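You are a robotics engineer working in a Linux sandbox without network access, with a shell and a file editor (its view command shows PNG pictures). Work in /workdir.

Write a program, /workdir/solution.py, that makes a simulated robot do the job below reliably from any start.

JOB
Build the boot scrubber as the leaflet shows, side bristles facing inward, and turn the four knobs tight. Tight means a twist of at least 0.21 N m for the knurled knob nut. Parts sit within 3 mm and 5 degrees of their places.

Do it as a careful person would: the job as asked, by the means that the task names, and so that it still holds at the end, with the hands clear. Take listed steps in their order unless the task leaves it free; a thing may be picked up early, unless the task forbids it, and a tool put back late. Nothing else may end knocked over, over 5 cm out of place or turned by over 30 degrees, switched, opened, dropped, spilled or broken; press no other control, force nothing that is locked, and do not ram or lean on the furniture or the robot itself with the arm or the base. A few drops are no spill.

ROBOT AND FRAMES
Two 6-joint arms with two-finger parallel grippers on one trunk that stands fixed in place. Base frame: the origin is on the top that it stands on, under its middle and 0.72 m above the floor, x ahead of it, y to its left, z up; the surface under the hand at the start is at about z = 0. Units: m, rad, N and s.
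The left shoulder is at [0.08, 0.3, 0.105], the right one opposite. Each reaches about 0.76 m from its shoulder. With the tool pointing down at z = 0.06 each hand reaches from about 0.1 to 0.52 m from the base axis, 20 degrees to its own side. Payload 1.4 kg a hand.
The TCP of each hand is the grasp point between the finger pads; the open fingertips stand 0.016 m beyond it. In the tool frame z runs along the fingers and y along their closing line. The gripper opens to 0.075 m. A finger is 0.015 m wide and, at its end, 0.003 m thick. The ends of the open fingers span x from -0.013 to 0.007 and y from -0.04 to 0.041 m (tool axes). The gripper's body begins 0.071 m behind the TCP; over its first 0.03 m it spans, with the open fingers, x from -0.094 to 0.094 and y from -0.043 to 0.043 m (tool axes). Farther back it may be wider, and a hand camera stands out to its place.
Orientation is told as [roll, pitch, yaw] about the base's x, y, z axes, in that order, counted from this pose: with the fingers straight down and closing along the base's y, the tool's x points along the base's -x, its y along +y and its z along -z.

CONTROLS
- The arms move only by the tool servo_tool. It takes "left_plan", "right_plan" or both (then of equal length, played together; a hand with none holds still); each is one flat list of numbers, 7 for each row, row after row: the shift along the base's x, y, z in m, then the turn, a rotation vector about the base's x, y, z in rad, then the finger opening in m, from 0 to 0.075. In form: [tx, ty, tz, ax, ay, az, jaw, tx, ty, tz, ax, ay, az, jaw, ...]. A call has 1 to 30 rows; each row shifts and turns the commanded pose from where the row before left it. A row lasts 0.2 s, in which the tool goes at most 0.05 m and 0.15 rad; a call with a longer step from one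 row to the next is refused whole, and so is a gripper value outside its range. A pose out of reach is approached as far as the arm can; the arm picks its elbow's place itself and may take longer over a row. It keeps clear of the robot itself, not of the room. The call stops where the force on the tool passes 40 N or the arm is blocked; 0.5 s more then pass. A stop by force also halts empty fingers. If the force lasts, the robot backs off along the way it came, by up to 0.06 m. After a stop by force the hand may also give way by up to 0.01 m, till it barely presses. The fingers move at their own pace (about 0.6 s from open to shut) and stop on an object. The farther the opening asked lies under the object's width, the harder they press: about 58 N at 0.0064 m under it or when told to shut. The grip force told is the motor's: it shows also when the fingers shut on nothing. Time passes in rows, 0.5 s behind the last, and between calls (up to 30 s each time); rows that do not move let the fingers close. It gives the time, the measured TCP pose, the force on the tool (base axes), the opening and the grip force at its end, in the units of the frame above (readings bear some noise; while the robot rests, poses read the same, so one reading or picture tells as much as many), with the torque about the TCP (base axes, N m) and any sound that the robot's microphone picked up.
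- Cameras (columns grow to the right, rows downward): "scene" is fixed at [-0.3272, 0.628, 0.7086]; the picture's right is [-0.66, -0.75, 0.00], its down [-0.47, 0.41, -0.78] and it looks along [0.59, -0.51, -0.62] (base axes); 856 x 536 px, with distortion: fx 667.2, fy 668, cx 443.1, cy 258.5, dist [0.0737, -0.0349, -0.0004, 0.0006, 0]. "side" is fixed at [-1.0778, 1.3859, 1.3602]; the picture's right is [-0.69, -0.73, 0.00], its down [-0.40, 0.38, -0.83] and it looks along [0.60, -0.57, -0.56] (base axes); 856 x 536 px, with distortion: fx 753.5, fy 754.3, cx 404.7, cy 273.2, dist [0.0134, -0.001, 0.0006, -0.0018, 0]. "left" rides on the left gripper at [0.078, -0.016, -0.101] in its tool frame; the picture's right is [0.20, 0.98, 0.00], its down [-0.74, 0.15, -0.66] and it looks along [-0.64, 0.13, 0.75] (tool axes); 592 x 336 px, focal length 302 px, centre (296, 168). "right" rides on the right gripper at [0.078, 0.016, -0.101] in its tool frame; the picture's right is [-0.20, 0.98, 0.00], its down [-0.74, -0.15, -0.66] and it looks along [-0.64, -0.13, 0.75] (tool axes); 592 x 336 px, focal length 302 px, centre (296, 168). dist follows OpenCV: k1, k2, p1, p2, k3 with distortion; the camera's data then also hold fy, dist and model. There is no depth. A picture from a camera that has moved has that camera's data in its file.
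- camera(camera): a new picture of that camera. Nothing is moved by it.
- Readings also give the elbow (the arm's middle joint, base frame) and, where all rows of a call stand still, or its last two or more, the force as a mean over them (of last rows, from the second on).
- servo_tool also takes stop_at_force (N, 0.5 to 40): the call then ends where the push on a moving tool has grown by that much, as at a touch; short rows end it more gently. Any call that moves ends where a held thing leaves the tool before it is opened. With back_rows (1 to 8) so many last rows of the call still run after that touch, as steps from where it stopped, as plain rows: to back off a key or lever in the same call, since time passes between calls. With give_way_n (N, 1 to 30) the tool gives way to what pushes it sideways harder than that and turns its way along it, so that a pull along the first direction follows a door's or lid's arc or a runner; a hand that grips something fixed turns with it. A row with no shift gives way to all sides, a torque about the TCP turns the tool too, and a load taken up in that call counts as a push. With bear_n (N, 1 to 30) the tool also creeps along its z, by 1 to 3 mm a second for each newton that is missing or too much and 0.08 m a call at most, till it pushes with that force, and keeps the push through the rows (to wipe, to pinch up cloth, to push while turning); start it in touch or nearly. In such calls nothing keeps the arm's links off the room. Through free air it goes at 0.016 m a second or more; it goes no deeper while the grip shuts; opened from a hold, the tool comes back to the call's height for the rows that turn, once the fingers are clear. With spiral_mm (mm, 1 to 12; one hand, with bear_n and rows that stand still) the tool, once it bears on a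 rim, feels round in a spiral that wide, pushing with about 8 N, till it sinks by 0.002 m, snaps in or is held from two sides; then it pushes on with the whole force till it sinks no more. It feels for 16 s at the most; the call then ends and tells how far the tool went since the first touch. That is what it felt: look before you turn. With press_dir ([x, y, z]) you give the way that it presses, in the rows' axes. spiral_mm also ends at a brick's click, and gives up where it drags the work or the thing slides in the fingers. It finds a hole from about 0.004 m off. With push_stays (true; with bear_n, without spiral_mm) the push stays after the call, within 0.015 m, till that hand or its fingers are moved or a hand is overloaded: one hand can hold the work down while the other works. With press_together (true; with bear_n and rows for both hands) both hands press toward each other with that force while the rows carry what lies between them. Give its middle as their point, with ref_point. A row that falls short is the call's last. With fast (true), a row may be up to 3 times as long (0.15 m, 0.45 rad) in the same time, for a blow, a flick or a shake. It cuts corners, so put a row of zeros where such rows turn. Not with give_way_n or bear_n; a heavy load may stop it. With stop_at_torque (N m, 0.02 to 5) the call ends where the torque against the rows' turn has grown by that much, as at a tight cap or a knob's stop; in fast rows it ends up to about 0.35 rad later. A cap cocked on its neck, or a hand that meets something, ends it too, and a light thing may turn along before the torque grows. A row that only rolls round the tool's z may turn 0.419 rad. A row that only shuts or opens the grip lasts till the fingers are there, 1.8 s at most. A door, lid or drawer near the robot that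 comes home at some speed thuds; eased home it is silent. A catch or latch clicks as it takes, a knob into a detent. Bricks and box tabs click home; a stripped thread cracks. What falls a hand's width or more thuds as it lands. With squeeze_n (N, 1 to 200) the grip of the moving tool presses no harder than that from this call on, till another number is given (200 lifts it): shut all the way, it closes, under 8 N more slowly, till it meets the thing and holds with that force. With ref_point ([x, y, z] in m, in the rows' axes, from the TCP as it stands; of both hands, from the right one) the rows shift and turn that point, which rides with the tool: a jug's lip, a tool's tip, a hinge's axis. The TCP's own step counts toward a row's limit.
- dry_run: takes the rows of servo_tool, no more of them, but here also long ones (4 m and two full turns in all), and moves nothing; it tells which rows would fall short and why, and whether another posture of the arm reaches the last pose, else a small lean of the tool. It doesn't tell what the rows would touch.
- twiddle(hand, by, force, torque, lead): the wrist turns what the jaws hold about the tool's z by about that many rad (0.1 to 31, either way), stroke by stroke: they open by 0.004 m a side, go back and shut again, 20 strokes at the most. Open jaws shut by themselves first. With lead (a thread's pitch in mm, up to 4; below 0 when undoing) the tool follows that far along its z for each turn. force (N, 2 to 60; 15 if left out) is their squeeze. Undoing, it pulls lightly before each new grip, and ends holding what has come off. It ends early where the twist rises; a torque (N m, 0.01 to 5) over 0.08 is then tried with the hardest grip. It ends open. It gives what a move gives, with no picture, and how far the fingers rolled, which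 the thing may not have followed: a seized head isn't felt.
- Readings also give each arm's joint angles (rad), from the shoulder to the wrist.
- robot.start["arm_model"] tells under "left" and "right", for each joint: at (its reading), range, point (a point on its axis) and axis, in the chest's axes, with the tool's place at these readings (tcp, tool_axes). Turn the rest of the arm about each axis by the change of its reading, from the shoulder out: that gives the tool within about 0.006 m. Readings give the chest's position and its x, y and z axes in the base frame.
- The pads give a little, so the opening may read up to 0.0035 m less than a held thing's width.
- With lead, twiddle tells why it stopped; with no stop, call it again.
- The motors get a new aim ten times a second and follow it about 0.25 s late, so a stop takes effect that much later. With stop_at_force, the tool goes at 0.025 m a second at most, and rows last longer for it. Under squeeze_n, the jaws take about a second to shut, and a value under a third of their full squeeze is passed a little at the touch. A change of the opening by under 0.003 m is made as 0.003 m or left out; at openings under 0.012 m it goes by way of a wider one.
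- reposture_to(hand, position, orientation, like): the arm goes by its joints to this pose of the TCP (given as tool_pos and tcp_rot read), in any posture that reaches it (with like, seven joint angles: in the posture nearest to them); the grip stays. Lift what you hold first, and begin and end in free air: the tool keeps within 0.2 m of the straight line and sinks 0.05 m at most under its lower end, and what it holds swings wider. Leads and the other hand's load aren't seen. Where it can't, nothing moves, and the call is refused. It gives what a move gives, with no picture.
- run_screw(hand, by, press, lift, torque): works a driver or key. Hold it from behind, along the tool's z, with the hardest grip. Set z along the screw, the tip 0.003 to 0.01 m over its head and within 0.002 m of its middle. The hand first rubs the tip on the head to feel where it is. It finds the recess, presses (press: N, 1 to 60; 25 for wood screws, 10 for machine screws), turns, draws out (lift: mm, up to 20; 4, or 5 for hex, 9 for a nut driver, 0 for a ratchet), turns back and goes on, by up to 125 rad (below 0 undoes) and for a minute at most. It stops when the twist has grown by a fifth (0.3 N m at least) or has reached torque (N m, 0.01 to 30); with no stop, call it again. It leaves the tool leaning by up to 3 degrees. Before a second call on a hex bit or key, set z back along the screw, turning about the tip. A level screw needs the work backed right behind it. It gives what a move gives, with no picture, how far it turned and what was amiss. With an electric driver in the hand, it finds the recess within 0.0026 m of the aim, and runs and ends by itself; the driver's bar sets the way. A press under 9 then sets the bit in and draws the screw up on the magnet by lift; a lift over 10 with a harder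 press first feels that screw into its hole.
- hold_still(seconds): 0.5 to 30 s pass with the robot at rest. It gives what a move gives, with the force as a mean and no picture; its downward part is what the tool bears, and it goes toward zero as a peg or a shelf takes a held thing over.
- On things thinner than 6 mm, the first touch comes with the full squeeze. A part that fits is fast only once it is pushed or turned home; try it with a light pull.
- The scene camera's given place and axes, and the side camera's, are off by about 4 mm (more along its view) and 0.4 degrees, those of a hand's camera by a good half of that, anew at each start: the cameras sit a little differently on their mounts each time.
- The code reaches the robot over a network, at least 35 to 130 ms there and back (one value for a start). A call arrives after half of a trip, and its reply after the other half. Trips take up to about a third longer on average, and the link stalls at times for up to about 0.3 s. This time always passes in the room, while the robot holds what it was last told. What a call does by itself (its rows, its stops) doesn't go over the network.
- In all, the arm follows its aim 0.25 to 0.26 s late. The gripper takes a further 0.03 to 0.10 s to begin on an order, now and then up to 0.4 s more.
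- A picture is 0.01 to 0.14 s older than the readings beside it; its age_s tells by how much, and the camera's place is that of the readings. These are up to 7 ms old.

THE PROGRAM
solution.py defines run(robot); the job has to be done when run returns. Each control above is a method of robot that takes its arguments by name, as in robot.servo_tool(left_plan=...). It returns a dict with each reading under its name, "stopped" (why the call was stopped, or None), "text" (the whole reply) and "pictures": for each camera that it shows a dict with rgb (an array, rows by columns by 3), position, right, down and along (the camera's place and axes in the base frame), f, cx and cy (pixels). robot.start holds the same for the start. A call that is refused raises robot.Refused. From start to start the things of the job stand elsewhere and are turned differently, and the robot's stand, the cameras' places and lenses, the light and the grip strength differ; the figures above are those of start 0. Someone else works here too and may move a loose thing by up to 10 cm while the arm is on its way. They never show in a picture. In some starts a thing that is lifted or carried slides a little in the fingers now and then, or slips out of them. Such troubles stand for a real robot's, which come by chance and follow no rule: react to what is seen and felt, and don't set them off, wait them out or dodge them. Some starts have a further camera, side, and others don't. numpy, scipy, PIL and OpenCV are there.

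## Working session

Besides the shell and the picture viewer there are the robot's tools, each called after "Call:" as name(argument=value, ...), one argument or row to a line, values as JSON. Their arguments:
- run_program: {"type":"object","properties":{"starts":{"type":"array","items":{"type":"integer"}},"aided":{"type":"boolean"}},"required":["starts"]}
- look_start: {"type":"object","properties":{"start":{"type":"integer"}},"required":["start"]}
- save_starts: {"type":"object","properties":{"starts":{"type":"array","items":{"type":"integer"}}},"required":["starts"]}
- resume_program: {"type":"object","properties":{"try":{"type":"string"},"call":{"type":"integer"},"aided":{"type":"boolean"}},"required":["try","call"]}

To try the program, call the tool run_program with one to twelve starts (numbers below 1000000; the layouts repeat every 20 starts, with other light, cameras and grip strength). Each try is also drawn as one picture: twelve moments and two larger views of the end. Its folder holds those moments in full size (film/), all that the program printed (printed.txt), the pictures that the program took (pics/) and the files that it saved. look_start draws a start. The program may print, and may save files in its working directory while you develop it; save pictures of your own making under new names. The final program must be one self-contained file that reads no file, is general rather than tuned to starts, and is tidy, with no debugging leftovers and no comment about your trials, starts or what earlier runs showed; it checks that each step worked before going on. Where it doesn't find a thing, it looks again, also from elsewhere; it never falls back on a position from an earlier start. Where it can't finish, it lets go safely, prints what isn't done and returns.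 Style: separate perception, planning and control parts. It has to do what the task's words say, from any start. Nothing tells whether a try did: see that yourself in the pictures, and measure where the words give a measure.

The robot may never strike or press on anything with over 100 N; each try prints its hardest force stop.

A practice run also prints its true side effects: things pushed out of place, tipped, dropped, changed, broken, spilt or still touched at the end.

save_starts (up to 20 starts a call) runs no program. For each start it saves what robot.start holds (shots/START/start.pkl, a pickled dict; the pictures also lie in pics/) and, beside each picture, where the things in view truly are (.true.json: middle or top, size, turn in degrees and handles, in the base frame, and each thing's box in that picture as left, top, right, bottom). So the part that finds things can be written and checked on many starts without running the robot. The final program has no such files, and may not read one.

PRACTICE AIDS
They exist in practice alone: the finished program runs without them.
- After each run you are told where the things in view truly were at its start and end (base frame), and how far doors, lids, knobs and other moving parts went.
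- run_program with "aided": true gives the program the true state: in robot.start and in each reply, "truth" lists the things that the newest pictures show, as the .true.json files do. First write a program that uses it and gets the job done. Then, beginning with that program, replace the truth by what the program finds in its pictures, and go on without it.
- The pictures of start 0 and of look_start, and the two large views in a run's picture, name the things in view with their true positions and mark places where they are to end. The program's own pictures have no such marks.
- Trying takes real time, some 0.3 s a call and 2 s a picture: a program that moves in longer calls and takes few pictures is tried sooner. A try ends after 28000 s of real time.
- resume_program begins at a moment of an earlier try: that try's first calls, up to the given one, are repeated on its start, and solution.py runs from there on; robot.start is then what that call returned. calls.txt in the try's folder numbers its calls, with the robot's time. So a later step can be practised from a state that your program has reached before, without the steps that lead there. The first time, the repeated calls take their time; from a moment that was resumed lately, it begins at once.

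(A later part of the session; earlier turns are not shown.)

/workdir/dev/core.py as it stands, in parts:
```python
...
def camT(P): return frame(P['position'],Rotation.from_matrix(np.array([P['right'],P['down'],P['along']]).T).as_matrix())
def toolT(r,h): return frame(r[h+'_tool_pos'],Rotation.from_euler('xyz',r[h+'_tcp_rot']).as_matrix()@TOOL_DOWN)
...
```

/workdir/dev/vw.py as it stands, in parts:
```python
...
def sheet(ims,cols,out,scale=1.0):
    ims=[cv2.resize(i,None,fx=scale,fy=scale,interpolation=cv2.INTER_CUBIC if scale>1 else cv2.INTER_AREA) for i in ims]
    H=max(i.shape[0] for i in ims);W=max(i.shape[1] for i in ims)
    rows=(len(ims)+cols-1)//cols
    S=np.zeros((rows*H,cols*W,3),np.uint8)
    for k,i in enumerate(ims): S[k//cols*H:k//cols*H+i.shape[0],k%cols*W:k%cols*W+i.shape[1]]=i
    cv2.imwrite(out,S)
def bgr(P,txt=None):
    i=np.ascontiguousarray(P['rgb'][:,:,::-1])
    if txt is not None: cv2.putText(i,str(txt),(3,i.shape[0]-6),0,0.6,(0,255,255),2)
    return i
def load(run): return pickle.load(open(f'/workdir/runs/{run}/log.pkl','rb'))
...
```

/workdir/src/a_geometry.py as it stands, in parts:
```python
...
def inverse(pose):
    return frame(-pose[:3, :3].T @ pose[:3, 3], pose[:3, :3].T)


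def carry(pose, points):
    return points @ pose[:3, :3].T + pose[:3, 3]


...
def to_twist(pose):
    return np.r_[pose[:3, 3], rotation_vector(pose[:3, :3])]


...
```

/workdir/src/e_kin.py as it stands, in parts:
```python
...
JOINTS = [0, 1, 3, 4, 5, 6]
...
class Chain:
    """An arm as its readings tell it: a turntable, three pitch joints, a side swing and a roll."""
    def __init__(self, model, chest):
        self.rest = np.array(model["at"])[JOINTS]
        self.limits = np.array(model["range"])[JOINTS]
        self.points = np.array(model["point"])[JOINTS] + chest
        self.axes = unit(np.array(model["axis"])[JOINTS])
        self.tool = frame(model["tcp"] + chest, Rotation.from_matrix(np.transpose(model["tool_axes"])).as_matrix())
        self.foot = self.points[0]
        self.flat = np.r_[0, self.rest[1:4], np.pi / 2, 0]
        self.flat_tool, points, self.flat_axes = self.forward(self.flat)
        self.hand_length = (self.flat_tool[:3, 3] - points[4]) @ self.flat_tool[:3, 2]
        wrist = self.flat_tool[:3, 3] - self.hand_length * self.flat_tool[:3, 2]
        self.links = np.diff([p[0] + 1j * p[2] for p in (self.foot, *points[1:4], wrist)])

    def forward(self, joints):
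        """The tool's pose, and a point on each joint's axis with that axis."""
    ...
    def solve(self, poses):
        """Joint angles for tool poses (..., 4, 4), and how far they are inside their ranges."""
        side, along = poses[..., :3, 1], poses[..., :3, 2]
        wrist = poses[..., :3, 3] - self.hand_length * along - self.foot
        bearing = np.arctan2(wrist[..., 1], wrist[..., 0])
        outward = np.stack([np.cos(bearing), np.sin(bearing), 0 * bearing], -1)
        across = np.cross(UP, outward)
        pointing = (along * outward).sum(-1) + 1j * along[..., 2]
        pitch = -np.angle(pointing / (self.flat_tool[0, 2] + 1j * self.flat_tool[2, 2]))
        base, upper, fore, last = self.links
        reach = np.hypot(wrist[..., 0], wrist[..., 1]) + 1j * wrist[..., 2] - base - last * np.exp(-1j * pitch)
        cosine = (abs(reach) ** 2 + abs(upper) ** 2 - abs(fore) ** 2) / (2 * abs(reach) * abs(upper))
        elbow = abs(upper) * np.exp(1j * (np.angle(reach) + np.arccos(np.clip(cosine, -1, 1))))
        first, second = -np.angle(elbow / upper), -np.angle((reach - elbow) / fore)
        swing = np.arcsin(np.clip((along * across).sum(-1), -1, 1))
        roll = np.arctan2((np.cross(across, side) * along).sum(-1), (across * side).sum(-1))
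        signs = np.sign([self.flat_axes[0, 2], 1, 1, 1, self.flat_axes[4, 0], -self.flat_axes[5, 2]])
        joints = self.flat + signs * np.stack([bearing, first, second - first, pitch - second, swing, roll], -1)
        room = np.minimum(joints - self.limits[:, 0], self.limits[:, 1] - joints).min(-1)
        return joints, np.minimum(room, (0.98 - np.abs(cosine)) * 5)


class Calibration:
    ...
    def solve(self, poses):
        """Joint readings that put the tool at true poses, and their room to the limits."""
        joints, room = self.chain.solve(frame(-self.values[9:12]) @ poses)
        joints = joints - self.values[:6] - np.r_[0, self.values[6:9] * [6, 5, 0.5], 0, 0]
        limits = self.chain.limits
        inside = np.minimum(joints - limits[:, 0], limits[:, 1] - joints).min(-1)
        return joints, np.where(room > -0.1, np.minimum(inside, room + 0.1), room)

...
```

```bash
cd /workdir; cat dev/base0.py dev/cal1.py dev/kin0.py dev/geo1.py; cat solution.py | tail -30
```

```text
import numpy as np, pickle, time
from scipy.spatial.transform import Rotation as Rot
R0=np.diag([-1.,1,-1])
IDX=[0,1,3,4,5,6]
def rv(v): return Rot.from_rotvec(v).as_matrix()
def lg(R): return Rot.from_matrix(R).as_rotvec()
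class Kin:
    def __init__(s,model,chest):
        s.at=np.array(model['at'])[IDX]; s.rng=np.array(model['range'])[IDX]
        s.pt=np.array(model['point'])[IDX]+chest; s.ax=np.array(model['axis'])[IDX]
        s.ax/=np.linalg.norm(s.ax,axis=1)[:,None]
        s.tcp=np.array(model['tcp'])+chest; s.R=Rot.from_matrix(np.array(model['tool_axes']).T).as_matrix()
    def fk(s,q,jac=False):
        R=np.eye(3);t=np.zeros(3);P=[];A=[]
        for i in range(6):
            P.append(R@s.pt[i]+t);A.append(R@s.ax[i])
            Ri=rv(s.ax[i]*(q[i]-s.at[i]))
            t=R@(s.pt[i]-Ri@s.pt[i])+t; R=R@Ri
        p=R@s.tcp+t; Rt=R@s.R
        if jac:
            P=np.array(P);A=np.array(A)
            return p,Rt,np.vstack([np.cross(A,p-P).T,A.T]),P,A
        return p,Rt
    def ik(s,p,R,q=None):
        q=s.at.copy() if q is None else q.copy()
        for it in range(60):
            pc,Rc,J,_,_=s.fk(q,True)
            e=np.r_[p-pc,lg(R@Rc.T)]
            if np.linalg.norm(e)<1e-6: break
            d=np.linalg.solve(J.T@J+1e-4*np.eye(6),J.T@e)
            q+=d*min(1,0.4/np.abs(d).max())
        return q,np.linalg.norm(e),min((q-s.rng[:,0]).min(),(s.rng[:,1]-q).min())
def tool(yaw,tilt,side=0):
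    return Rot.from_euler('ZYX',[yaw,-tilt,side]).as_matrix()@R0
class Bot:
    def __init__(s,robot):
        s.robot=robot; s.r=robot.start; s.log=[]
        s.kin={h:Kin(robot.start['arm_model'][h],np.array([0,0,0.105])) for h in('left','right')} if 'arm_model' in robot.start else None
        s.jaw={'left':0.075,'right':0.075}; s.hist=[]
    def q(s,h): return np.array(s.r[h+'_joint angles'])[IDX]
    def pose(s,h): return np.array(s.r[h+'_tool_pos']),Rot.from_euler('xyz',s.r[h+'_tcp_rot']).as_matrix()@R0
    def rows(s,h,rows,**kw):
        for i in range(0,len(rows),30):
            s.r=s.robot.servo_tool(**{h+'_plan':[float(v) for r in rows[i:i+30] for v in r]},**kw)
            s.hist.append({k:v for k,v in s.r.items() if k not in('pictures','truth')})
            if s.r['stopped']: print('STOP',s.r['stopped']); break
        return s.r
    def path(s,h,poses,**kw):
        p,R=s.pose(h); rows=[]
        for p2,R2 in poses:
            dp=p2-p; dr=lg(R2@R.T); n=max(1,int(np.ceil(max(np.linalg.norm(dp)/0.049,np.linalg.norm(dr)/0.148))))
            rows+=[[*(dp/n),*(dr/n),s.jaw[h]]]*n; p,R=p2,R2
        return s.rows(h,rows,**kw)
    def goq(s,h,q):
        k=s.kin[h]; q0=s.q(h); p0,Ra=k.fk(q0); p1,Rb=k.fk(q)
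        n=max(1,int(np.ceil(max(np.linalg.norm(p1-p0)/0.04,np.linalg.norm(lg(Rb@Ra.T))/0.13))))
        return s.path(h,[k.fk(q0+(q-q0)*(i+1)/n) for i in range(n)])
    def go(s,h,p,R):
        q,e,m=s.kin[h].ik(np.array(p),R,s.q(h))
        assert e<1e-4 and m>0,(p,e,m)
        return s.goq(h,q)
    def snap(s,cam,tag=''):
        c=s.robot.camera(camera=cam); P=c['pictures'][cam]
        s.log.append(dict(cam=cam,tag=tag,pic=P,r={k:v for k,v in s.r.items() if k not in('pictures','truth')},truth=c.get('truth'),nh=len(s.hist)))
        return P
    def save(s):
        pickle.dump(dict(log=s.log,start=s.robot.start,hist=s.hist),open('log.pkl','wb'))
from geo1 import *
from base0 import Kin,IDX,R0
from scipy.optimize import least_squares
g,D=pickle.load(open('/workdir/dev/geo1.pkl','rb'))
np.set_printoptions(linewidth=200,suppress=True)
for s in (0,1,2,16):
  LG=load(f'004_start{s}'); st=LG['start']
  for h in('left','right'):
    k=Kin(st['arm_model'][h],np.array([0,0,.105])); S=[]
    for d in D:
        if d['s']==s and d['l']['cam']==h and d['q']>0.68:
            r=d['l']['r']; q=np.array(r[h+'_joint angles'])[IDX]
            Tt=T_(r[h+'_tool_pos'],Rot.from_euler('xyz',r[h+'_tcp_rot']).as_matrix()@R0)
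            qp=np.array(LG['hist'][d['l']['nh']-2][h+'_joint angles'])[IDX]
            p,R,J,Pj,Aj=k.fk(q,True)
            # gravity torques: masses at elbow, wrist, hand
            pts=[(Pj[2],2,1.0),(Pj[3],3,0.8),(Pj[4],4,0.5),(p-R[:,2]*0.11,6,0.9)]
            tau=np.array([sum(m*9.81*np.cross(x-Pj[j],[0,0,-1])@Aj[j] for x,n,m in pts if j<n) for j in range(6)])
            S.append(dict(q=q,Tn=camT(d['l']['pic']),Tm=d['B']@T_([0,0,0.0063])@d['T'],H=d['f']['H'],tau=tau,dir=np.sign(q-qp),Tt=Tt))
    def pred(x,o):
        dq=x[:6]+x[12:18]*o['tau']+x[18:24]*o['dir']+x[30:36]*np.tanh(o['tau']/0.1)
        T0=T_(*k.fk(o['q']));T1=T_(*k.fk(o['q']+dq))
        return ex(x[24:30])@T1@inv(T0)@o['Tn']@ex(x[6:12])
    A=[.04]*6+[.002]*3+[.004]*3;Z=[1e-7]*6;BT=[.02]*3+[1e-7]*3
    for name,pri in(('off',A+Z+Z+BT+Z),('off+sag',A+[.01]*6+Z+BT+Z),('off+sag+dir+sgn',A+[.01]*6+[.005]*6+BT+[.005]*6)):
        pri=np.array(pri)
        def res(x):
            x=x*pri
            return np.concatenate([lg6(inv(pred(x,o))@o['Tm'])/np.array([.001]*3+[.003]*3) for o in S]+[x/pri])
        x=least_squares(res,np.zeros(36),loss='soft_l1').x*pri
        E=np.array([lg6(inv(pred(x,o))@o['Tm']) for o in S])
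        print(s,h,len(S),name,'rms',np.round(E[:,:3].std(0)*1000,1),np.round(np.degrees(E[:,3:].std(0)),2),'off',np.round(np.degrees(x[:6]),1),'t',np.round(x[24:27]*1000),'cam',np.round(x[6:9]*1000,1),np.round(np.degrees(x[9:12]),1),'sag',np.round(np.degrees(x[13:18]),1) if 'sag' in name else '', np.round(np.degrees(x[18:24]),2) if 'dir' in name else '',np.round(np.degrees(x[30:36]),2) if 'sgn' in name else '')
import numpy as np, pickle
from scipy.spatial.transform import Rotation as Rot
R0=np.diag([-1.,1,-1])
class Kin:
    def __init__(s,model,chest):
        idx=[0,1,3,4,5,6]
        s.at=np.array(model['at'])[idx]; s.rng=np.array(model['range'])[idx]
        s.pt=np.array(model['point'])[idx]+chest; s.ax=np.array(model['axis'])[idx]
        s.ax/=np.linalg.norm(s.ax,axis=1)[:,None]
        s.tcp=np.array(model['tcp'])+chest; s.R=Rot.from_matrix(np.array(model['tool_axes']).T).as_matrix()
    def fk(s,q,jac=False):
        R=np.eye(3);t=np.zeros(3);P=[];A=[]
        for i in range(6):
            P.append(R@s.pt[i]+t);A.append(R@s.ax[i])
            Ri=Rot.from_rotvec(s.ax[i]*(q[i]-s.at[i])).as_matrix()
            t=R@(s.pt[i]-Ri@s.pt[i])+t; R=R@Ri
        p=R@s.tcp+t; Rt=R@s.R
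        if jac:
            P=np.array(P);A=np.array(A)
            return p,Rt,np.vstack([np.cross(A,p-P).T,A.T]),P,A
        return p,Rt
    def ik(s,p,R,q=None):
        q=s.at.copy() if q is None else q.copy()
        for it in range(60):
            pc,Rc,J,_,_=s.fk(q,True)
            e=np.r_[p-pc,Rot.from_matrix(R@Rc.T).as_rotvec()]
            if np.linalg.norm(e)<1e-6: break
            d=np.linalg.solve(J.T@J+1e-4*np.eye(6),J.T@e)
            q+=d*min(1,0.4/np.abs(d).max())
        return q,np.linalg.norm(e),min((q-s.rng[:,0]).min(),(s.rng[:,1]-q).min())
def tool(yaw,tilt):
    return Rot.from_euler('ZY',[yaw,-tilt]).as_matrix()@R0
if __name__=='__main__':
    d=pickle.load(open('shots/0/start.pkl','rb'))
    k=Kin(d['arm_model']['left'],np.array([0,0,0.105]))
    print('min outward tilt (deg) for margin 0.05; rows z, cols r')
    rs=np.arange(0.12,0.70,0.04)
    print('     ',' '.join('%5.2f'%r for r in rs))
    for z in [0.01,0.03,0.06,0.1,0.125,0.14,0.16,0.18,0.2,0.25,0.3]:
        row=[]
        for r in rs:
            ok=[]
            for t in range(-50,91,4):
                q,e,m=k.ik(np.array([0.06+r,0.3,z]),tool(0,np.radians(t)))
                if e<1e-4 and m>0.05: ok.append(t)
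            row.append('%3d:%2d'%(ok[0],ok[-1]) if ok else '   -  ')
        print('%.3f'%z,''.join(row))
import sys; sys.path.insert(0,'/workdir/dev')
from eng0 import *; from vw import *
G0=dict(pt=0.008,px=0.129,py=0.124,qx=0.130,qy=0.125,sp=0.050,rb=0.0046,rt=0.002,rh=0.0062,rl=0.101,ex=0.108,eb=0.003,et=0.0017,eh=0.0062,el=0.081,sx=0.085,sy=0.100,sr=0.0038,tr=0.0038,top=0.127,tl=0.013)
def model(g,eye):
    B=[frustum(np.zeros(2),np.array([g['qx'],g['qy']]),np.array([g['px'],g['py']]),0,g['pt'])]
    for k in(-1.5,-.5,.5,1.5): B.append(frustum(np.array([0,k*g['sp']]),np.array([g['rl'],g['rb']]),np.array([g['rl'],g['rt']]),g['pt'],g['pt']+g['rh']))
    for k in(-1,1): B.append(frustum(np.array([k*g['ex'],0]),np.array([g['eb'],g['el']]),np.array([g['et'],g['el']]),g['pt'],g['pt']+g['eh']))
    P=[];T=[];N1=[];N2=[];K=[];PL=[]
    for bi,V in enumerate(B):
        pl=box_planes(V);PL.append(pl)
        for a,b,f1,f2 in BOXE:
            L=np.linalg.norm(V[b]-V[a])
            if L<0.02: continue
            n=40 if bi==0 else 24
            P.append(V[a]+((np.arange(n)+.5)/n)[:,None]*(V[b]-V[a]));T.append(np.tile((V[b]-V[a])/L,(n,1)))
            n1=pl[f1,:3] if (f1 or bi==0) else np.array([0,0,1.])
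            N1.append(np.tile(n1,(n,1)));N2.append(np.tile(pl[f2,:3],(n,1)));K.append(np.full(n,(0 if bi==0 else 1 if f1 else 2)))
    for a in(-1,1):
        for b in(-1,1):
            c=np.array([a*g['sx'],b*g['sy'],0]); v=eye-c; v[2]=0; v/=np.linalg.norm(v); w=np.array([-v[1],v[0],0])
            for s in(-1,1):
                for z,r in((np.linspace(0.015,0.105,16),g['sr']),(g['top']-np.linspace(0.002,0.010,4),g['tr'])):
                    n=len(z);P.append(c+s*w*r+z[:,None]*[0,0,1]);T.append(np.tile([0,0,1.],(n,1)));N1.append(np.tile(v,(n,1)));N2.append(np.tile(-v,(n,1)));K.append(np.full(n,3))
            an=np.linspace(-1.1,1.1,7); d=-np.cos(an)[:,None]*v+np.sin(an)[:,None]*w
            P.append(c+d*g['tr']+[0,0,g['top']]);T.append(np.cross([0,0,1.],d));N1.append(np.tile([0,0,1.],(7,1)));N2.append(d);K.append(np.full(7,4))
            d=-d
            P.append(c+d*g['sr']+[0,0,g['pt']]);T.append(np.cross([0,0,1.],d));N1.append(np.tile([0,0,-1.],(7,1)));N2.append(d);K.append(np.full(7,5))
    return [np.concatenate(x) for x in(P,T,N1,N2,K)]+[np.array(PL)]
def pix(P,Xc): return np.c_[P['cx']+P['f']*Xc[:,0]/Xc[:,2],P['cy']+P['f']*Xc[:,1]/Xc[:,2]]
FM={'left':[(205,95),(0,255),(0,336),(180,336),(215,110)]}
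def fmask(cam):
    m=np.zeros((336,592),np.uint8)
    for poly in([(200,88),(0,250),(0,336),(190,336),(225,100)],[(365,120),(345,290),(280,300),(260,336),(560,336),(500,235),(395,120)],[(0,322),(592,322),(592,336),(0,336)]):
        cv2.fillPoly(m,[np.array(poly)],1)
    return m if cam=='left' else m[:,::-1]
def samples(g,Tbc,P,cam):
    X,T,N1,N2,K,PL=model(g,Tbc[:3,3]); eye=Tbc[:3,3]; Tcb=inv(Tbc)
    v=eye-X; v/=np.linalg.norm(v,axis=1)[:,None]; f1=(N1*v).sum(1); f2=(N2*v).sum(1)
    ok=np.where(K==2,f2>0.1,(f1>0.05)|(f2>0.05))
    Xc=ap(Tcb,X); ok&=Xc[:,2]>0.03; u=pix(P,Xc); ok&=(u[:,0]>4)&(u[:,0]<587)&(u[:,1]>4)&(u[:,1]<331)
    ui=np.clip(u,0,[591,335]).astype(int); ok&=fmask(cam)[ui[:,1],ui[:,0]]==0
    ok&=~blocked(PL,eye,X)
    t=pix(P,ap(Tcb,X+1e-4*T))-u; t/=np.linalg.norm(t,axis=1)[:,None]; n=np.c_[-t[:,1],t[:,0]]
    # direction into the side face (face 2): brighter away from it
    into=np.cross(N2,T); into*=np.where(K==2,np.sign(into[:,2]),-np.sign(into[:,2]))[:,None]
    s=np.sign(((pix(P,ap(Tcb,X+1e-4*into))-u)*n).sum(1))
    pol=np.where((K<=2)&(f2>0.1)&((f1>0)|(K==2)),-s,0)
    ok&=~((K==1)&(f2<0.1))
    return X,u,n,pol,ok,K
def jac(P,Xc,n):
    z=Xc[:,2]; a=P['f']*np.c_[n[:,0]/z,n[:,1]/z,-(n[:,0]*Xc[:,0]+n[:,1]*Xc[:,1])/z**2]
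    return np.c_[-a,-np.cross(Xc,a)]   # camera moved by ex(d) in its own frame
def coarse(g,Tbc,P,cam):
    img=cv2.GaussianBlur(P['rgb'].astype(np.float32),(0,0),1.3); l=np.log(img.mean(2)+20)
    gx=cv2.Sobel(l,cv2.CV_32F,1,0)/8;gy=cv2.Sobel(l,cv2.CV_32F,0,1)/8
    best=(-1,None)
    for rz in np.radians(np.arange(-6,6.1,1)):
        T=Tbc@ex(np.array([0,0,0,0,0,rz])); X,u,n,pol,ok,K=samples(g,T,P,cam); ok&=K<=2
        u=u[ok];n=n[ok];pol=pol[ok]
        dx,dy=np.meshgrid(np.arange(-30,31,1.5),np.arange(-30,31,1.5)); 
        mx=(u[None,:,0]+dx.reshape(-1,1)).astype(np.float32);my=(u[None,:,1]+dy.reshape(-1,1)).astype(np.float32)
        gn=cv2.remap(gx,mx,my,1)*n[:,0]+cv2.remap(gy,mx,my,1)*n[:,1]
        sc=np.tanh(np.where(pol==0,np.abs(gn)*0.7,gn*pol)/0.04).sum(1); i=sc.argmax()
        if sc[i]>best[0]: best=(sc[i],T@ex(np.array([0,0,0,dy.ravel()[i]/P['f']*0.9,-dx.ravel()[i]/P['f']*0.9,0])))
    return best[1]
def fit(g,Tbc,T0,P,cam,sigs=(3,2,1.5,1,1)):
    img=P['rgb'].astype(np.float32); W0=np.diag(1/np.array([.008]*3+[.06]*3)**2)
    for sig in sigs:
        X,u,n,pol,ok,K=samples(g,Tbc,P,cam); X,u,n,pol=X[ok],u[ok],n[ok],pol[ok]
        off,w=find_edges(img,u,n,pol,sig); tgt=(u*n).sum(1)+off
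        for it in range(4):
            Xc=ap(inv(Tbc),X); r=tgt-(pix(P,Xc)*n).sum(1); J=jac(P,Xc,n)
            ww=w/(1+(r/(0.5*sig))**2)
            H=J.T@(J*ww[:,None]); d=np.linalg.solve(H+W0,J.T@(ww*r)-W0@lg6(inv(T0)@Tbc)); Tbc=Tbc@ex(d)
    return Tbc,dict(ok=ok,n=n,tgt=tgt,ww=ww,r=r,J=J,H=H,K=K[ok],u=u,w=w)
if __name__=='__main__':
    D=[]
    for s in(0,1,2,16):
        for l in load(f'004_start{s}')['log'][:32]:
            B=T_([0.375 if s==16 else 0.325,0.058,0]); T0=inv(B)@camT(l['pic'])
            D.append(dict(s=s,l=l,B=B,T0=T0,T=coarse(G0,T0,l['pic'],l['cam'])))
    g=dict(G0); keys=[k for k in g if k not in('tl','rl','el','sp')]
    for it in range(5):
        A=np.zeros((len(keys),)*2);b=np.zeros(len(keys));sc=[]
        for d in D:
            P=d['l']['pic']; d['T'],f=fit(g,d['T'],d['T0'],P,d['l']['cam'],(3,2,1.5,1) if it<2 else (1,1)); d['f']=f
            d['q']=f['ww'].sum()/max(len(f['ww']),1); sc.append(d['q'])
            if d['q']<0.35: continue
            X=model(g,d['T'][:3,3])[0][f['ok']]; u0=(pix(P,ap(inv(d['T']),X))*f['n']).sum(1); Jg=[]
            for k in keys:
                g2=dict(g);g2[k]+=1e-4; Jg.append(((pix(P,ap(inv(d['T']),model(g2,d['T'][:3,3])[0][f['ok']]))*f['n']).sum(1)-u0)/1e-4)
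            Jg=np.array(Jg).T; W=f['ww'][:,None]; Hc=np.linalg.inv(f['H']+np.eye(6)*10); C=Jg.T@(W*f['J'])
            A+=Jg.T@(W*Jg)-C@Hc@C.T; b+=Jg.T@(f['ww']*f['r'])-C@Hc@(f['J'].T@(f['ww']*f['r']))
        dg=np.linalg.solve(A+np.eye(len(keys))*1e3,b)*1.5
        for k,v in zip(keys,dg): g[k]+=v
        print(np.round(np.percentile(sc,[5,25,50,90]),2),{k:round(float(v)*1000,2) for k,v in g.items()},flush=True)
    pickle.dump((g,D),open('/workdir/dev/geo1.pkl','wb'))
    def snap(s,cam,tag=''):
        c=s.robot.camera(camera=cam); P=c['pictures'][cam]
        s.log.append(dict(cam=cam,tag=tag,pic=P,r={k:v for k,v in s.r.items() if k not in('pictures','truth')},truth=c.get('truth'),nh=len(s.hist)))
        return P
    def save(s):
        pickle.dump(dict(log=s.log,start=s.robot.start,hist=s.hist),open('log.pkl','wb'))
def run(robot):
    b=Bot(robot)
    def go(h,p,R,tag=None,cam=None):
        try: b.go(h,p,R)
        except AssertionError as e: print('unreach',h,p,e); return
        if tag: b.snap(cam or h,tag)
    go('right',[0.3,-0.3,0.22],tool(0,0.35))
    go('left',[0.3,0.3,0.22],tool(0,0.35))
    base=np.array([0.325,0.058,0.01]); rng=np.random.default_rng(2)
    go('right',[0.3,-0.05,0.2],tool(1.57,1.05,0.0))
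    for jaw in(0.075,0.03,0.0):
        b.jaw['left']=jaw
        for yaw in(0,1.57,-1.57,0.8):
            go('left',[0.3,0.15,0.16],Rot.from_euler('y',-0.15).as_matrix()@tool(yaw,0),'grip','right')
        b.snap('left','own')
    b.jaw['left']=0.0
    go('right',[0.3,-0.3,0.22],tool(0,0.35))
    go('left',[0.25,0.2,0.2],tool(0,0.35))
    go('left',[0.15,0.10,0.16],tool(0,0.2))
    go('left',[0.15,0.10,0.021],tool(0,0.0))
    r=b.rows('left',[[0.005,0,0,0,0,0,0]]*12,stop_at_force=20); print(r['left_tool_pos'],r['left_wrist_force'])
    b.snap('left')
    go('left',[0.15,0.10,0.1],tool(0,0.0))
    b.save()
```

View /workdir/start0/pics/000_scene.png

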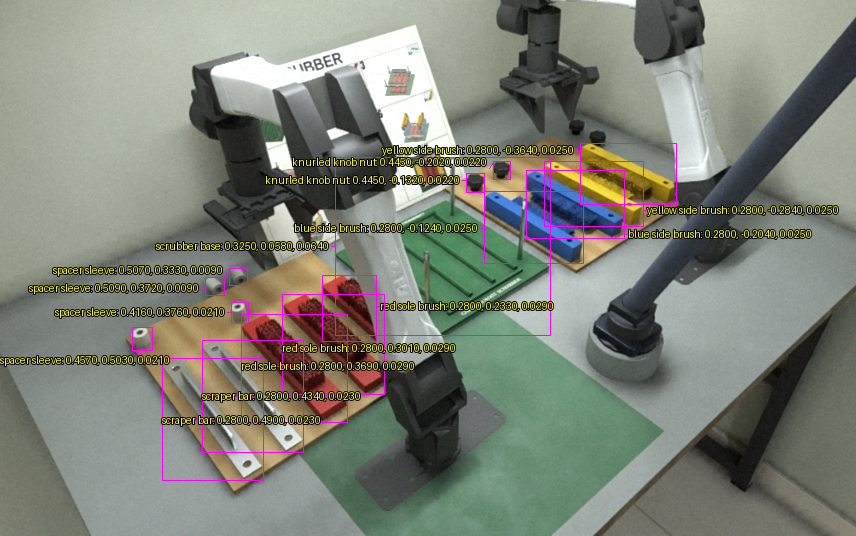

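```bash
cd /workdir/dev; cat > t2.py <<'E'
from core import *
L=load('005_start0')['log']
print([(i,l['cam'],l['tag']) for i,l in enumerate(L)])
sheet([bgr(l['pic'],i) for i,l in enumerate(L)][18:30],3,'../v/a.png')
import json
print(json.dumps(load('005_start0')['start']['arm_model']['left'],default=lambda x:np.round(x,4).tolist()))
E
python t2.py; ls ../v ../pics
```

```text
[(0, 'right', 'grip'), (1, 'right', 'grip'), (2, 'right', 'grip'), (3, 'left', 'own'), (4, 'right', 'grip'), (5, 'right', 'grip'), (6, 'right', 'grip'), (7, 'left', 'own'), (8, 'right', 'grip'), (9, 'right', 'grip'), (10, 'right', 'grip'), (11, 'left', 'own'), (12, 'left', 'rib'), (13, 'left', 'rib'), (14, 'left', 'stud'), (15, 'left', 'red'), (16, 'left', 'red'), (17, 'left', 'red'), (18, 'left', 'bar'), (19, 'left', 'bar'), (20, 'left', 'bar'), (21, 'left', 'bar'), (22, 'left', 'sleeve'), (23, 'left', 'sleeve'), (24, 'right', 'side'), (25, 'right', 'side'), (26, 'right', 'side'), (27, 'right', 'side'), (28, 'right', 'knob'), (29, 'right', 'knob')]
{"at": [0.00628, 0.44803, 0.0, 1.32872, 1.38544, 1.56643, 0.00541], "range": [[-2.58309, 3.01942], [-1.53589, 2.05949], [0.0, 0.0], [0.03491, 3.05433], [-1.53589, 1.53589], [0.03491, 3.10669], [-2.05949, 2.05949]], "point": [[0.06, 0.3, -0.0409], [0.08, 0.2999, 0.0], [0.08, 0.2999, 0.0], [0.1944, 0.2991, 0.238], [0.4465, 0.2976, 0.2466], [0.4844, 0.2974, 0.1718], [0.4442, 0.2974, 0.1373]], "axis": [[0.0, 0.0, -1.0], [0.0062, 1.0, 0.0], [0.0, 0.0, 0.0], [0.0062, 1.0, 0.0], [0.0062, 1.0, 0.0], [0.9998, -0.0062, -0.0208], [0.0208, 0.0043, 0.9998]], "slides": [false, false, false, false, false, false, false], "tcp": [0.3975, 0.2969, 0.0072], "tool_axes": [[-0.9998, 0.0008, 0.0208], [0.0007, 1.0, -0.0043], [-0.0208, -0.0043, -0.9998]]}
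../pics:

../v:
a.png
scenes0.png
scenes1.png
scenes2.png
scenes3.png
scenes4.png
```

View /workdir/v/a.png

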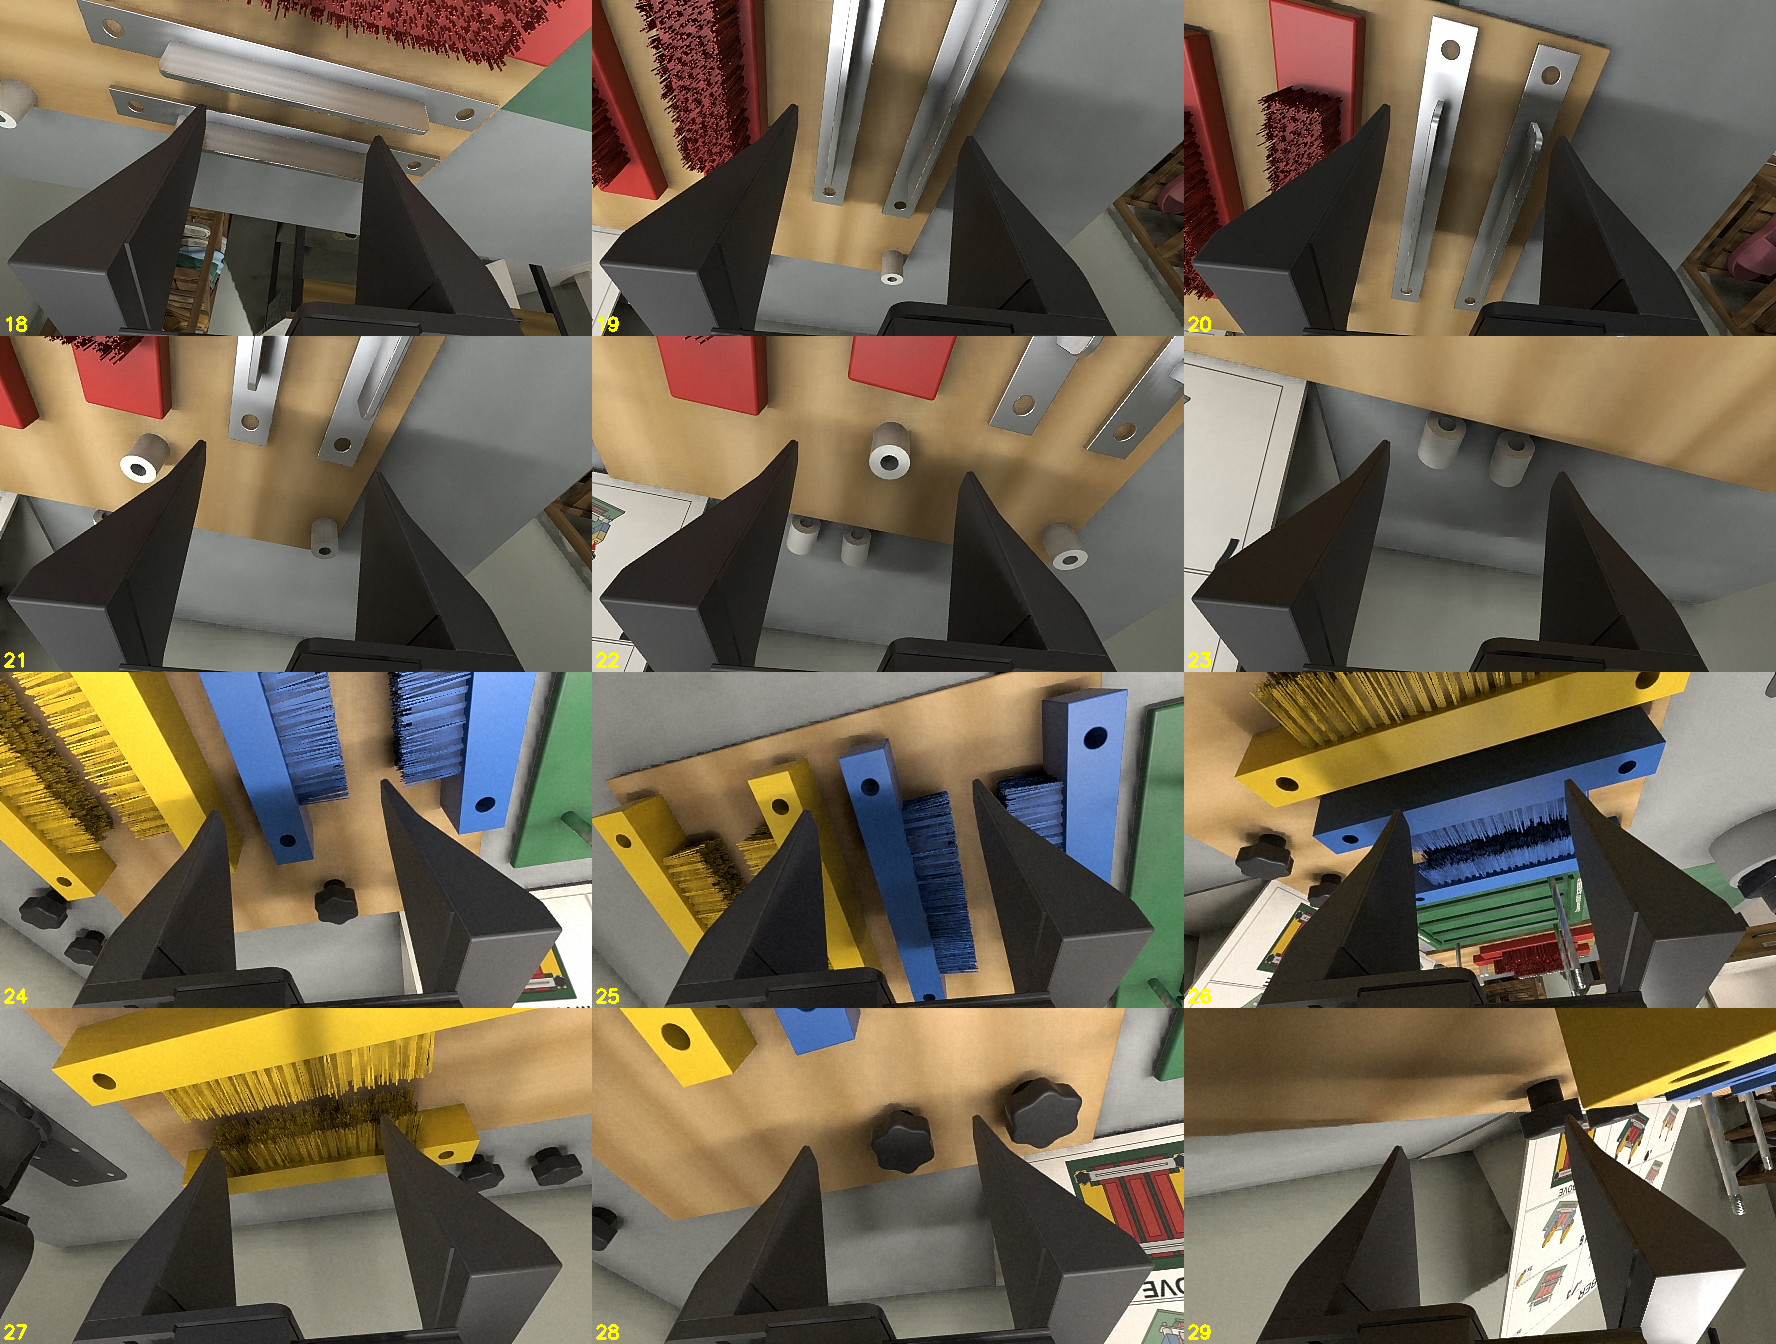

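```bash
cd /workdir; python - <<'E'
s=open('src/e_kin.py').read()
s=s.replace('''        self.hand_length = (self.flat_tool[:3, 3] - points[4]) @ self.flat_tool[:3, 2]
        wrist = self.flat_tool[:3, 3] - self.hand_length * self.flat_tool[:3, 2]
''','''        wrist = points[5] + self.flat_axes[5] * ((points[4] - points[5]) @ self.flat_axes[5])
        self.wrist = carry(inverse(self.flat_tool), wrist)
''')
s=s.replace("wrist = poses[..., :3, 3] - self.hand_length * along - self.foot","wrist = poses[..., :3, 3] + poses[..., :3, :3] @ self.wrist - self.foot")
open('src/e_kin.py','w').write(s)
E
cd dev; cat > t3.py <<'E'
from core import *
for s in (0,1,2,16):
    LG=load(f'004_start{s}'); st=LG['start']
    for h in('left','right'):
        c=Chain(st['arm_model'][h],np.array(st['chest position']))
        T=np.array([toolT(l['r'],h) for l in LG['log'] if l['cam']==h]); Q=np.array([np.array(l['r'][h+'_joint angles'])[JOINTS] for l in LG['log'] if l['cam']==h])
        q,room=c.solve(T)
        E=np.array([to_twist(inverse(c.forward(a)[0])@t) for a,t in zip(Q,T)])
        print(s,h,'wrist',c.wrist/MM,'ik err',(q-Q).mean(0)/DEG,(q-Q).std(0)/DEG,'\n    fk',E.mean(0)/[MM,MM,MM,DEG,DEG,DEG],E.std(0)/[MM,MM,MM,DEG,DEG,DEG])
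print(LG['log'][3]['r'])
print({k:v for k,v in LG['log'][3]['pic'].items() if k!='rgb'})
print(c.links, c.flat, c.flat_tool)
E
python t3.py
```

```text
0 left wrist [ -43.984   -0.027 -166.373] ik err [ 0.031  0.017 -0.006 -0.015  0.032  0.049] [0.076 0.052 0.045 0.047 0.051 0.068] 
    fk [-0.017 -0.096  0.046  0.023 -0.007 -0.021] [0.188 0.228 0.26  0.053 0.044 0.051]
0 right wrist [ -43.98    -0.002 -166.214] ik err [ 0.017 -0.041  0.083 -0.056  0.01  -0.008] [0.046 0.03  0.073 0.06  0.075 0.04 ] 
    fk [-0.046  0.042  0.175  0.002 -0.021 -0.032] [0.214 0.246 0.313 0.063 0.053 0.063]
1 left wrist [ -44.007   -0.048 -166.28 ] ik err [-0.036 -0.03   0.005  0.044 -0.008 -0.033] [0.066 0.063 0.067 0.058 0.067 0.049] 
    fk [-0.174  0.126 -0.16  -0.013  0.003 -0.002] [0.267 0.21  0.269 0.06  0.061 0.076]
1 right wrist [ -44.023    0.02  -166.347] ik err [ 0.045  0.02  -0.04   0.     0.024  0.061] [0.052 0.047 0.052 0.047 0.045 0.078] 
    fk [-0.118  0.116  0.013  0.013  0.002  0.008] [0.311 0.258 0.147 0.054 0.04  0.062]
2 left wrist [ -43.998    0.08  -166.367] ik err [ 0.012 -0.003  0.007  0.009  0.012  0.028] [0.04  0.063 0.066 0.05  0.056 0.05 ] 
    fk [ 0.001  0.05   0.035 -0.003 -0.011 -0.006] [0.181 0.289 0.194 0.067 0.047 0.053]
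2 right wrist [ -43.958   -0.018 -166.364] ik err [ 0.013  0.019 -0.029  0.031  0.029  0.01 ] [0.03  0.058 0.079 0.071 0.063 0.059] 
    fk [-0.05   0.043 -0.028  0.022 -0.01   0.022] [0.202 0.214 0.189 0.065 0.052 0.052]
16 left wrist [ -44.013   -0.004 -166.256] ik err [-0.003 -0.027  0.097 -0.082  0.001  0.003] [0.047 0.037 0.057 0.061 0.059 0.073] 
    fk [-0.09   0.116  0.243  0.005 -0.009 -0.003] [0.192 0.284 0.167 0.057 0.043 0.07 ]
16 right wrist [ -43.986    0.041 -166.251] ik err [ 0.017  0.016  0.027 -0.028  0.008  0.028] [0.041 0.034 0.053 0.081 0.061 0.051] 
    fk [ 0.038 -0.068  0.208  0.012  0.002  0.002] [0.324 0.331 0.238 0.068 0.077 0.052]
{'stopped': None, 'text': "clock: 37.4\nleft_tool_pos: [0.2451, 0.1141, 0.1913]\nleft_tcp_rot: [-0.305, -0.468, -0.039]\nleft_wrist_force: [2.7, -0.7, 2.4]\nleft_wrist_torque: [0.02, 0.06, -0.07]\nleft_opening: 0.0749\nleft_finger_force: 0.0\nleft_joint angles: [0.716, -0.377, 0.0, 1.927, 1.04, 1.606, 0.593]\nleft_elbow: [0.002, 0.3509, 0.3498]\nright_tool_pos: [0.3975, -0.2975, 0.1204]\nright_tcp_rot: [0.002, 0.031, -0.003]\nright_wrist_force: [0.1, 0.2, -0.2]\nright_wrist_torque: [0.03, 0.02, 0.03]\nright_opening: 0.0749\nright_finger_force: 0.1\nright_joint angles: [0.005, 0.461, 0.0, 1.281, 1.431, 1.569, 0.009]\nright_elbow: [0.1968, -0.299, 0.3421]\nleft joints allow a turn about the tool's z of: [2.967, -1.396]\nchest position: [0.0, -0.0001, 0.1052]\nchest axes: [[1.0, 0.0, 0.0], [0.0, 1.0, 0.0], [0.0, 0.0, 1.0]]\nhead pan, tilt: [0.058, 0.899]", 'clock': 37.4, 'left_tool_pos': [0.2451, 0.1141, 0.1913], 'left_tcp_rot': [-0.305, -0.468, -0.039], 'left_wrist_force': [2.7, -0.7, 2.4], 'left_wrist_torque': [0.02, 0.06, -0.07], 'left_opening': 0.0749, 'left_finger_force': 0.0, 'left_joint angles': [0.716, -0.377, 0.0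, 1.927, 1.04, 1.606, 0.593], 'left_elbow': [0.002, 0.3509, 0.3498], 'right_tool_pos': [0.3975, -0.2975, 0.1204], 'right_tcp_rot': [0.002, 0.031, -0.003], 'right_wrist_force': [0.1, 0.2, -0.2], 'right_wrist_torque': [0.03, 0.02, 0.03], 'right_opening': 0.0749, 'right_finger_force': 0.1, 'right_joint angles': [0.005, 0.461, 0.0, 1.281, 1.431, 1.569, 0.009], 'right_elbow': [0.1968, -0.299, 0.3421], "left joints allow a turn about the tool's z of": [2.967, -1.396], 'chest position': [0.0, -0.0001, 0.1052], 'chest axes': [[1.0, 0.0, 0.0], [0.0, 1.0, 0.0], [0.0, 0.0, 1.0]], 'head pan, tilt': [0.058, 0.899]}
{'position': array([0.131, 0.133, 0.247]), 'right': array([-0.013,  0.935, -0.355]), 'down': array([0.41 , 0.329, 0.851]), 'along': array([ 0.912, -0.135, -0.388]), 'f': 301.6, 'cx': 296.0, 'cy': 168.0, 'age_s': 0.037}
[ 0.02 +0.041j  0.117+0.236j  0.252+0.018j -0.002-0.074j] [0.    0.461 1.28  1.432 1.571 0.   ] [[-1.    -0.    -0.031  0.398]
 [-0.     1.    -0.    -0.3  ]
 [ 0.031 -0.    -1.     0.121]
 [ 0.     0.     0.     1.   ]]
```

```bash
cd /workdir/dev; python geo2.py; python - <<'E'
from core import *
np.set_printoptions(precision=7)
L=load('004_start0')['log']
print({k:v for k,v in L[3]['pic'].items() if k!='rgb'})
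for h in ('left','right'):
    M=np.array([to_twist(inverse(toolT(l['r'],h))@camT(l['pic'])) for l in L if l['cam']==h]); print(M.mean(0),M.std(0)/[MM,MM,MM,DEG,DEG,DEG])
E
```

```text
[0.844 0.869 0.896 0.939] {'rb': 4.69, 'rt': 2.08, 'rh': 18.03, 'ei': 105.32, 'eo': 112.43, 'ti': 108.02, 'to': 112.67, 'eh': 19.1, 'sr': 3.8, 'top': 128.35, 'sx': 85.06, 'sy': 100.14, 'px': 129.6, 'py': 124.45, 'pe': 10.61, 'pb': -1.0}
[0.861 0.886 0.907 0.945] {'rb': 4.68, 'rt': 2.07, 'rh': 18.09, 'ei': 105.32, 'eo': 112.28, 'ti': 107.9, 'to': 112.74, 'eh': 19.53, 'sr': 3.8, 'top': 128.47, 'sx': 85.02, 'sy': 100.13, 'px': 129.58, 'py': 124.38, 'pe': 10.93, 'pb': -1.41}
[0.866 0.893 0.913 0.944] {'rb': 4.7, 'rt': 2.07, 'rh': 18.0, 'ei': 105.34, 'eo': 112.45, 'ti': 107.95, 'to': 112.93, 'eh': 19.46, 'sr': 3.8, 'top': 128.4, 'sx': 85.06, 'sy': 100.18, 'px': 129.67, 'py': 124.41, 'pe': 10.72, 'pb': -2.03}
[0.868 0.894 0.912 0.947] {'rb': 4.7, 'rt': 2.07, 'rh': 18.04, 'ei': 105.3, 'eo': 112.34, 'ti': 107.89, 'to': 112.85, 'eh': 19.57, 'sr': 3.8, 'top': 128.42, 'sx': 85.01, 'sy': 100.15, 'px': 129.62, 'py': 124.36, 'pe': 10.81, 'pb': -2.25}
[0.869 0.895 0.912 0.946] {'rb': 4.7, 'rt': 2.07, 'rh': 18.01, 'ei': 105.35, 'eo': 112.45, 'ti': 107.95, 'to': 112.96, 'eh': 19.53, 'sr': 3.8, 'top': 128.43, 'sx': 85.07, 'sy': 100.19, 'px': 129.69, 'py': 124.4, 'pe': 10.75, 'pb': -2.45}
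[0.87  0.895 0.912 0.947] {'rb': 4.7, 'rt': 2.07, 'rh': 18.01, 'ei': 105.3, 'eo': 112.37, 'ti': 107.9, 'to': 112.89, 'eh': 19.56, 'sr': 3.8, 'top': 128.41, 'sx': 85.02, 'sy': 100.16, 'px': 129.63, 'py': 124.36, 'pe': 10.77, 'pb': -2.53}
28.18738627433777
0 left 15 [0.723 0.547 0.967 0.169 0.162 0.143] [-0.93 -0.73  0.19  0.7  -1.56  0.63  0.05  0.09  0.04] [ 1.9 -0.5 -3.8  2.   1.3  2.6] ik 0.0031
0 right 14 [0.656 0.721 1.119 0.173 0.173 0.19 ] [-0.43  0.02 -0.41  2.93 -0.1   2.26  0.03  0.11  0.11] [10.1 -0.5 -1.8 -0.   0.9 -1.2] ik 0.0033
1 left 14 [0.717 0.525 1.114 0.26  0.129 0.168] [ 0.07 -0.81 -0.35 -2.36  1.68 -0.49  0.06  0.08 -0.03] [-11.8  -5.9  -4.   -0.5  -1.2  -0.7] ik 0.003
1 right 13 [1.139 0.794 1.571 0.282 0.23  0.191] [-0.58  0.38 -0.67 -3.33 -0.55  1.47  0.04  0.09  0.07] [-18.8  -2.2   1.7   2.    0.5   3.5] ik 0.0026
2 left 16 [0.764 0.376 0.601 0.143 0.121 0.1  ] [-0.1  -0.56 -0.41 -0.52  0.32 -0.88  0.02  0.07 -0.02] [-3.5 -2.  -4.2  1.7  1.6 -2.4] ik 0.0028
2 right 11 [1.228 0.72  1.158 0.243 0.177 0.112] [-0.2  -0.34 -0.15  0.99  2.15  0.15  0.08  0.2   0.11] [ 1.3  4.   1.3  0.9 -0.  -0.7] ik 0.0022
16 left 16 [0.952 0.66  1.312 0.315 0.267 0.122] [-0.2  -0.48 -0.32  0.48  1.05  1.05  0.03  0.08  0.14] [ 0.8 -2.7 -3.5 -0.6  2.  -2.9] ik 0.0029
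16 right 13 [1.021 0.549 1.246 0.186 0.16  0.108] [-0.   -0.22 -0.18 -0.1   1.87 -3.96  0.03  0.11 -0.05] [-3.6  6.5 -1.1 -0.9 -1.  -3. ] ik 0.0026
{'position': array([0.07  , 0.1713, 0.2823]), 'right': array([ 0.0553,  0.9315, -0.3596]), 'down': array([0.4964, 0.2868, 0.8193]), 'along': array([ 0.8664, -0.2238, -0.4465]), 'f': 301.6, 'cx': 296.0, 'cy': 168.0, 'age_s': 0.039}
[ 0.0783407 -0.0165793 -0.1012707 -0.6000675 -0.4884087  1.3040962] [0.4131367 0.4756103 0.2029335 0.0517407 0.0456492 0.0700413]
[ 0.0783316  0.0162498 -0.100723  -0.5153932 -0.6320295  1.6900147] [0.1874437 0.2325418 0.2034315 0.0611157 0.0698326 0.0387354]
```

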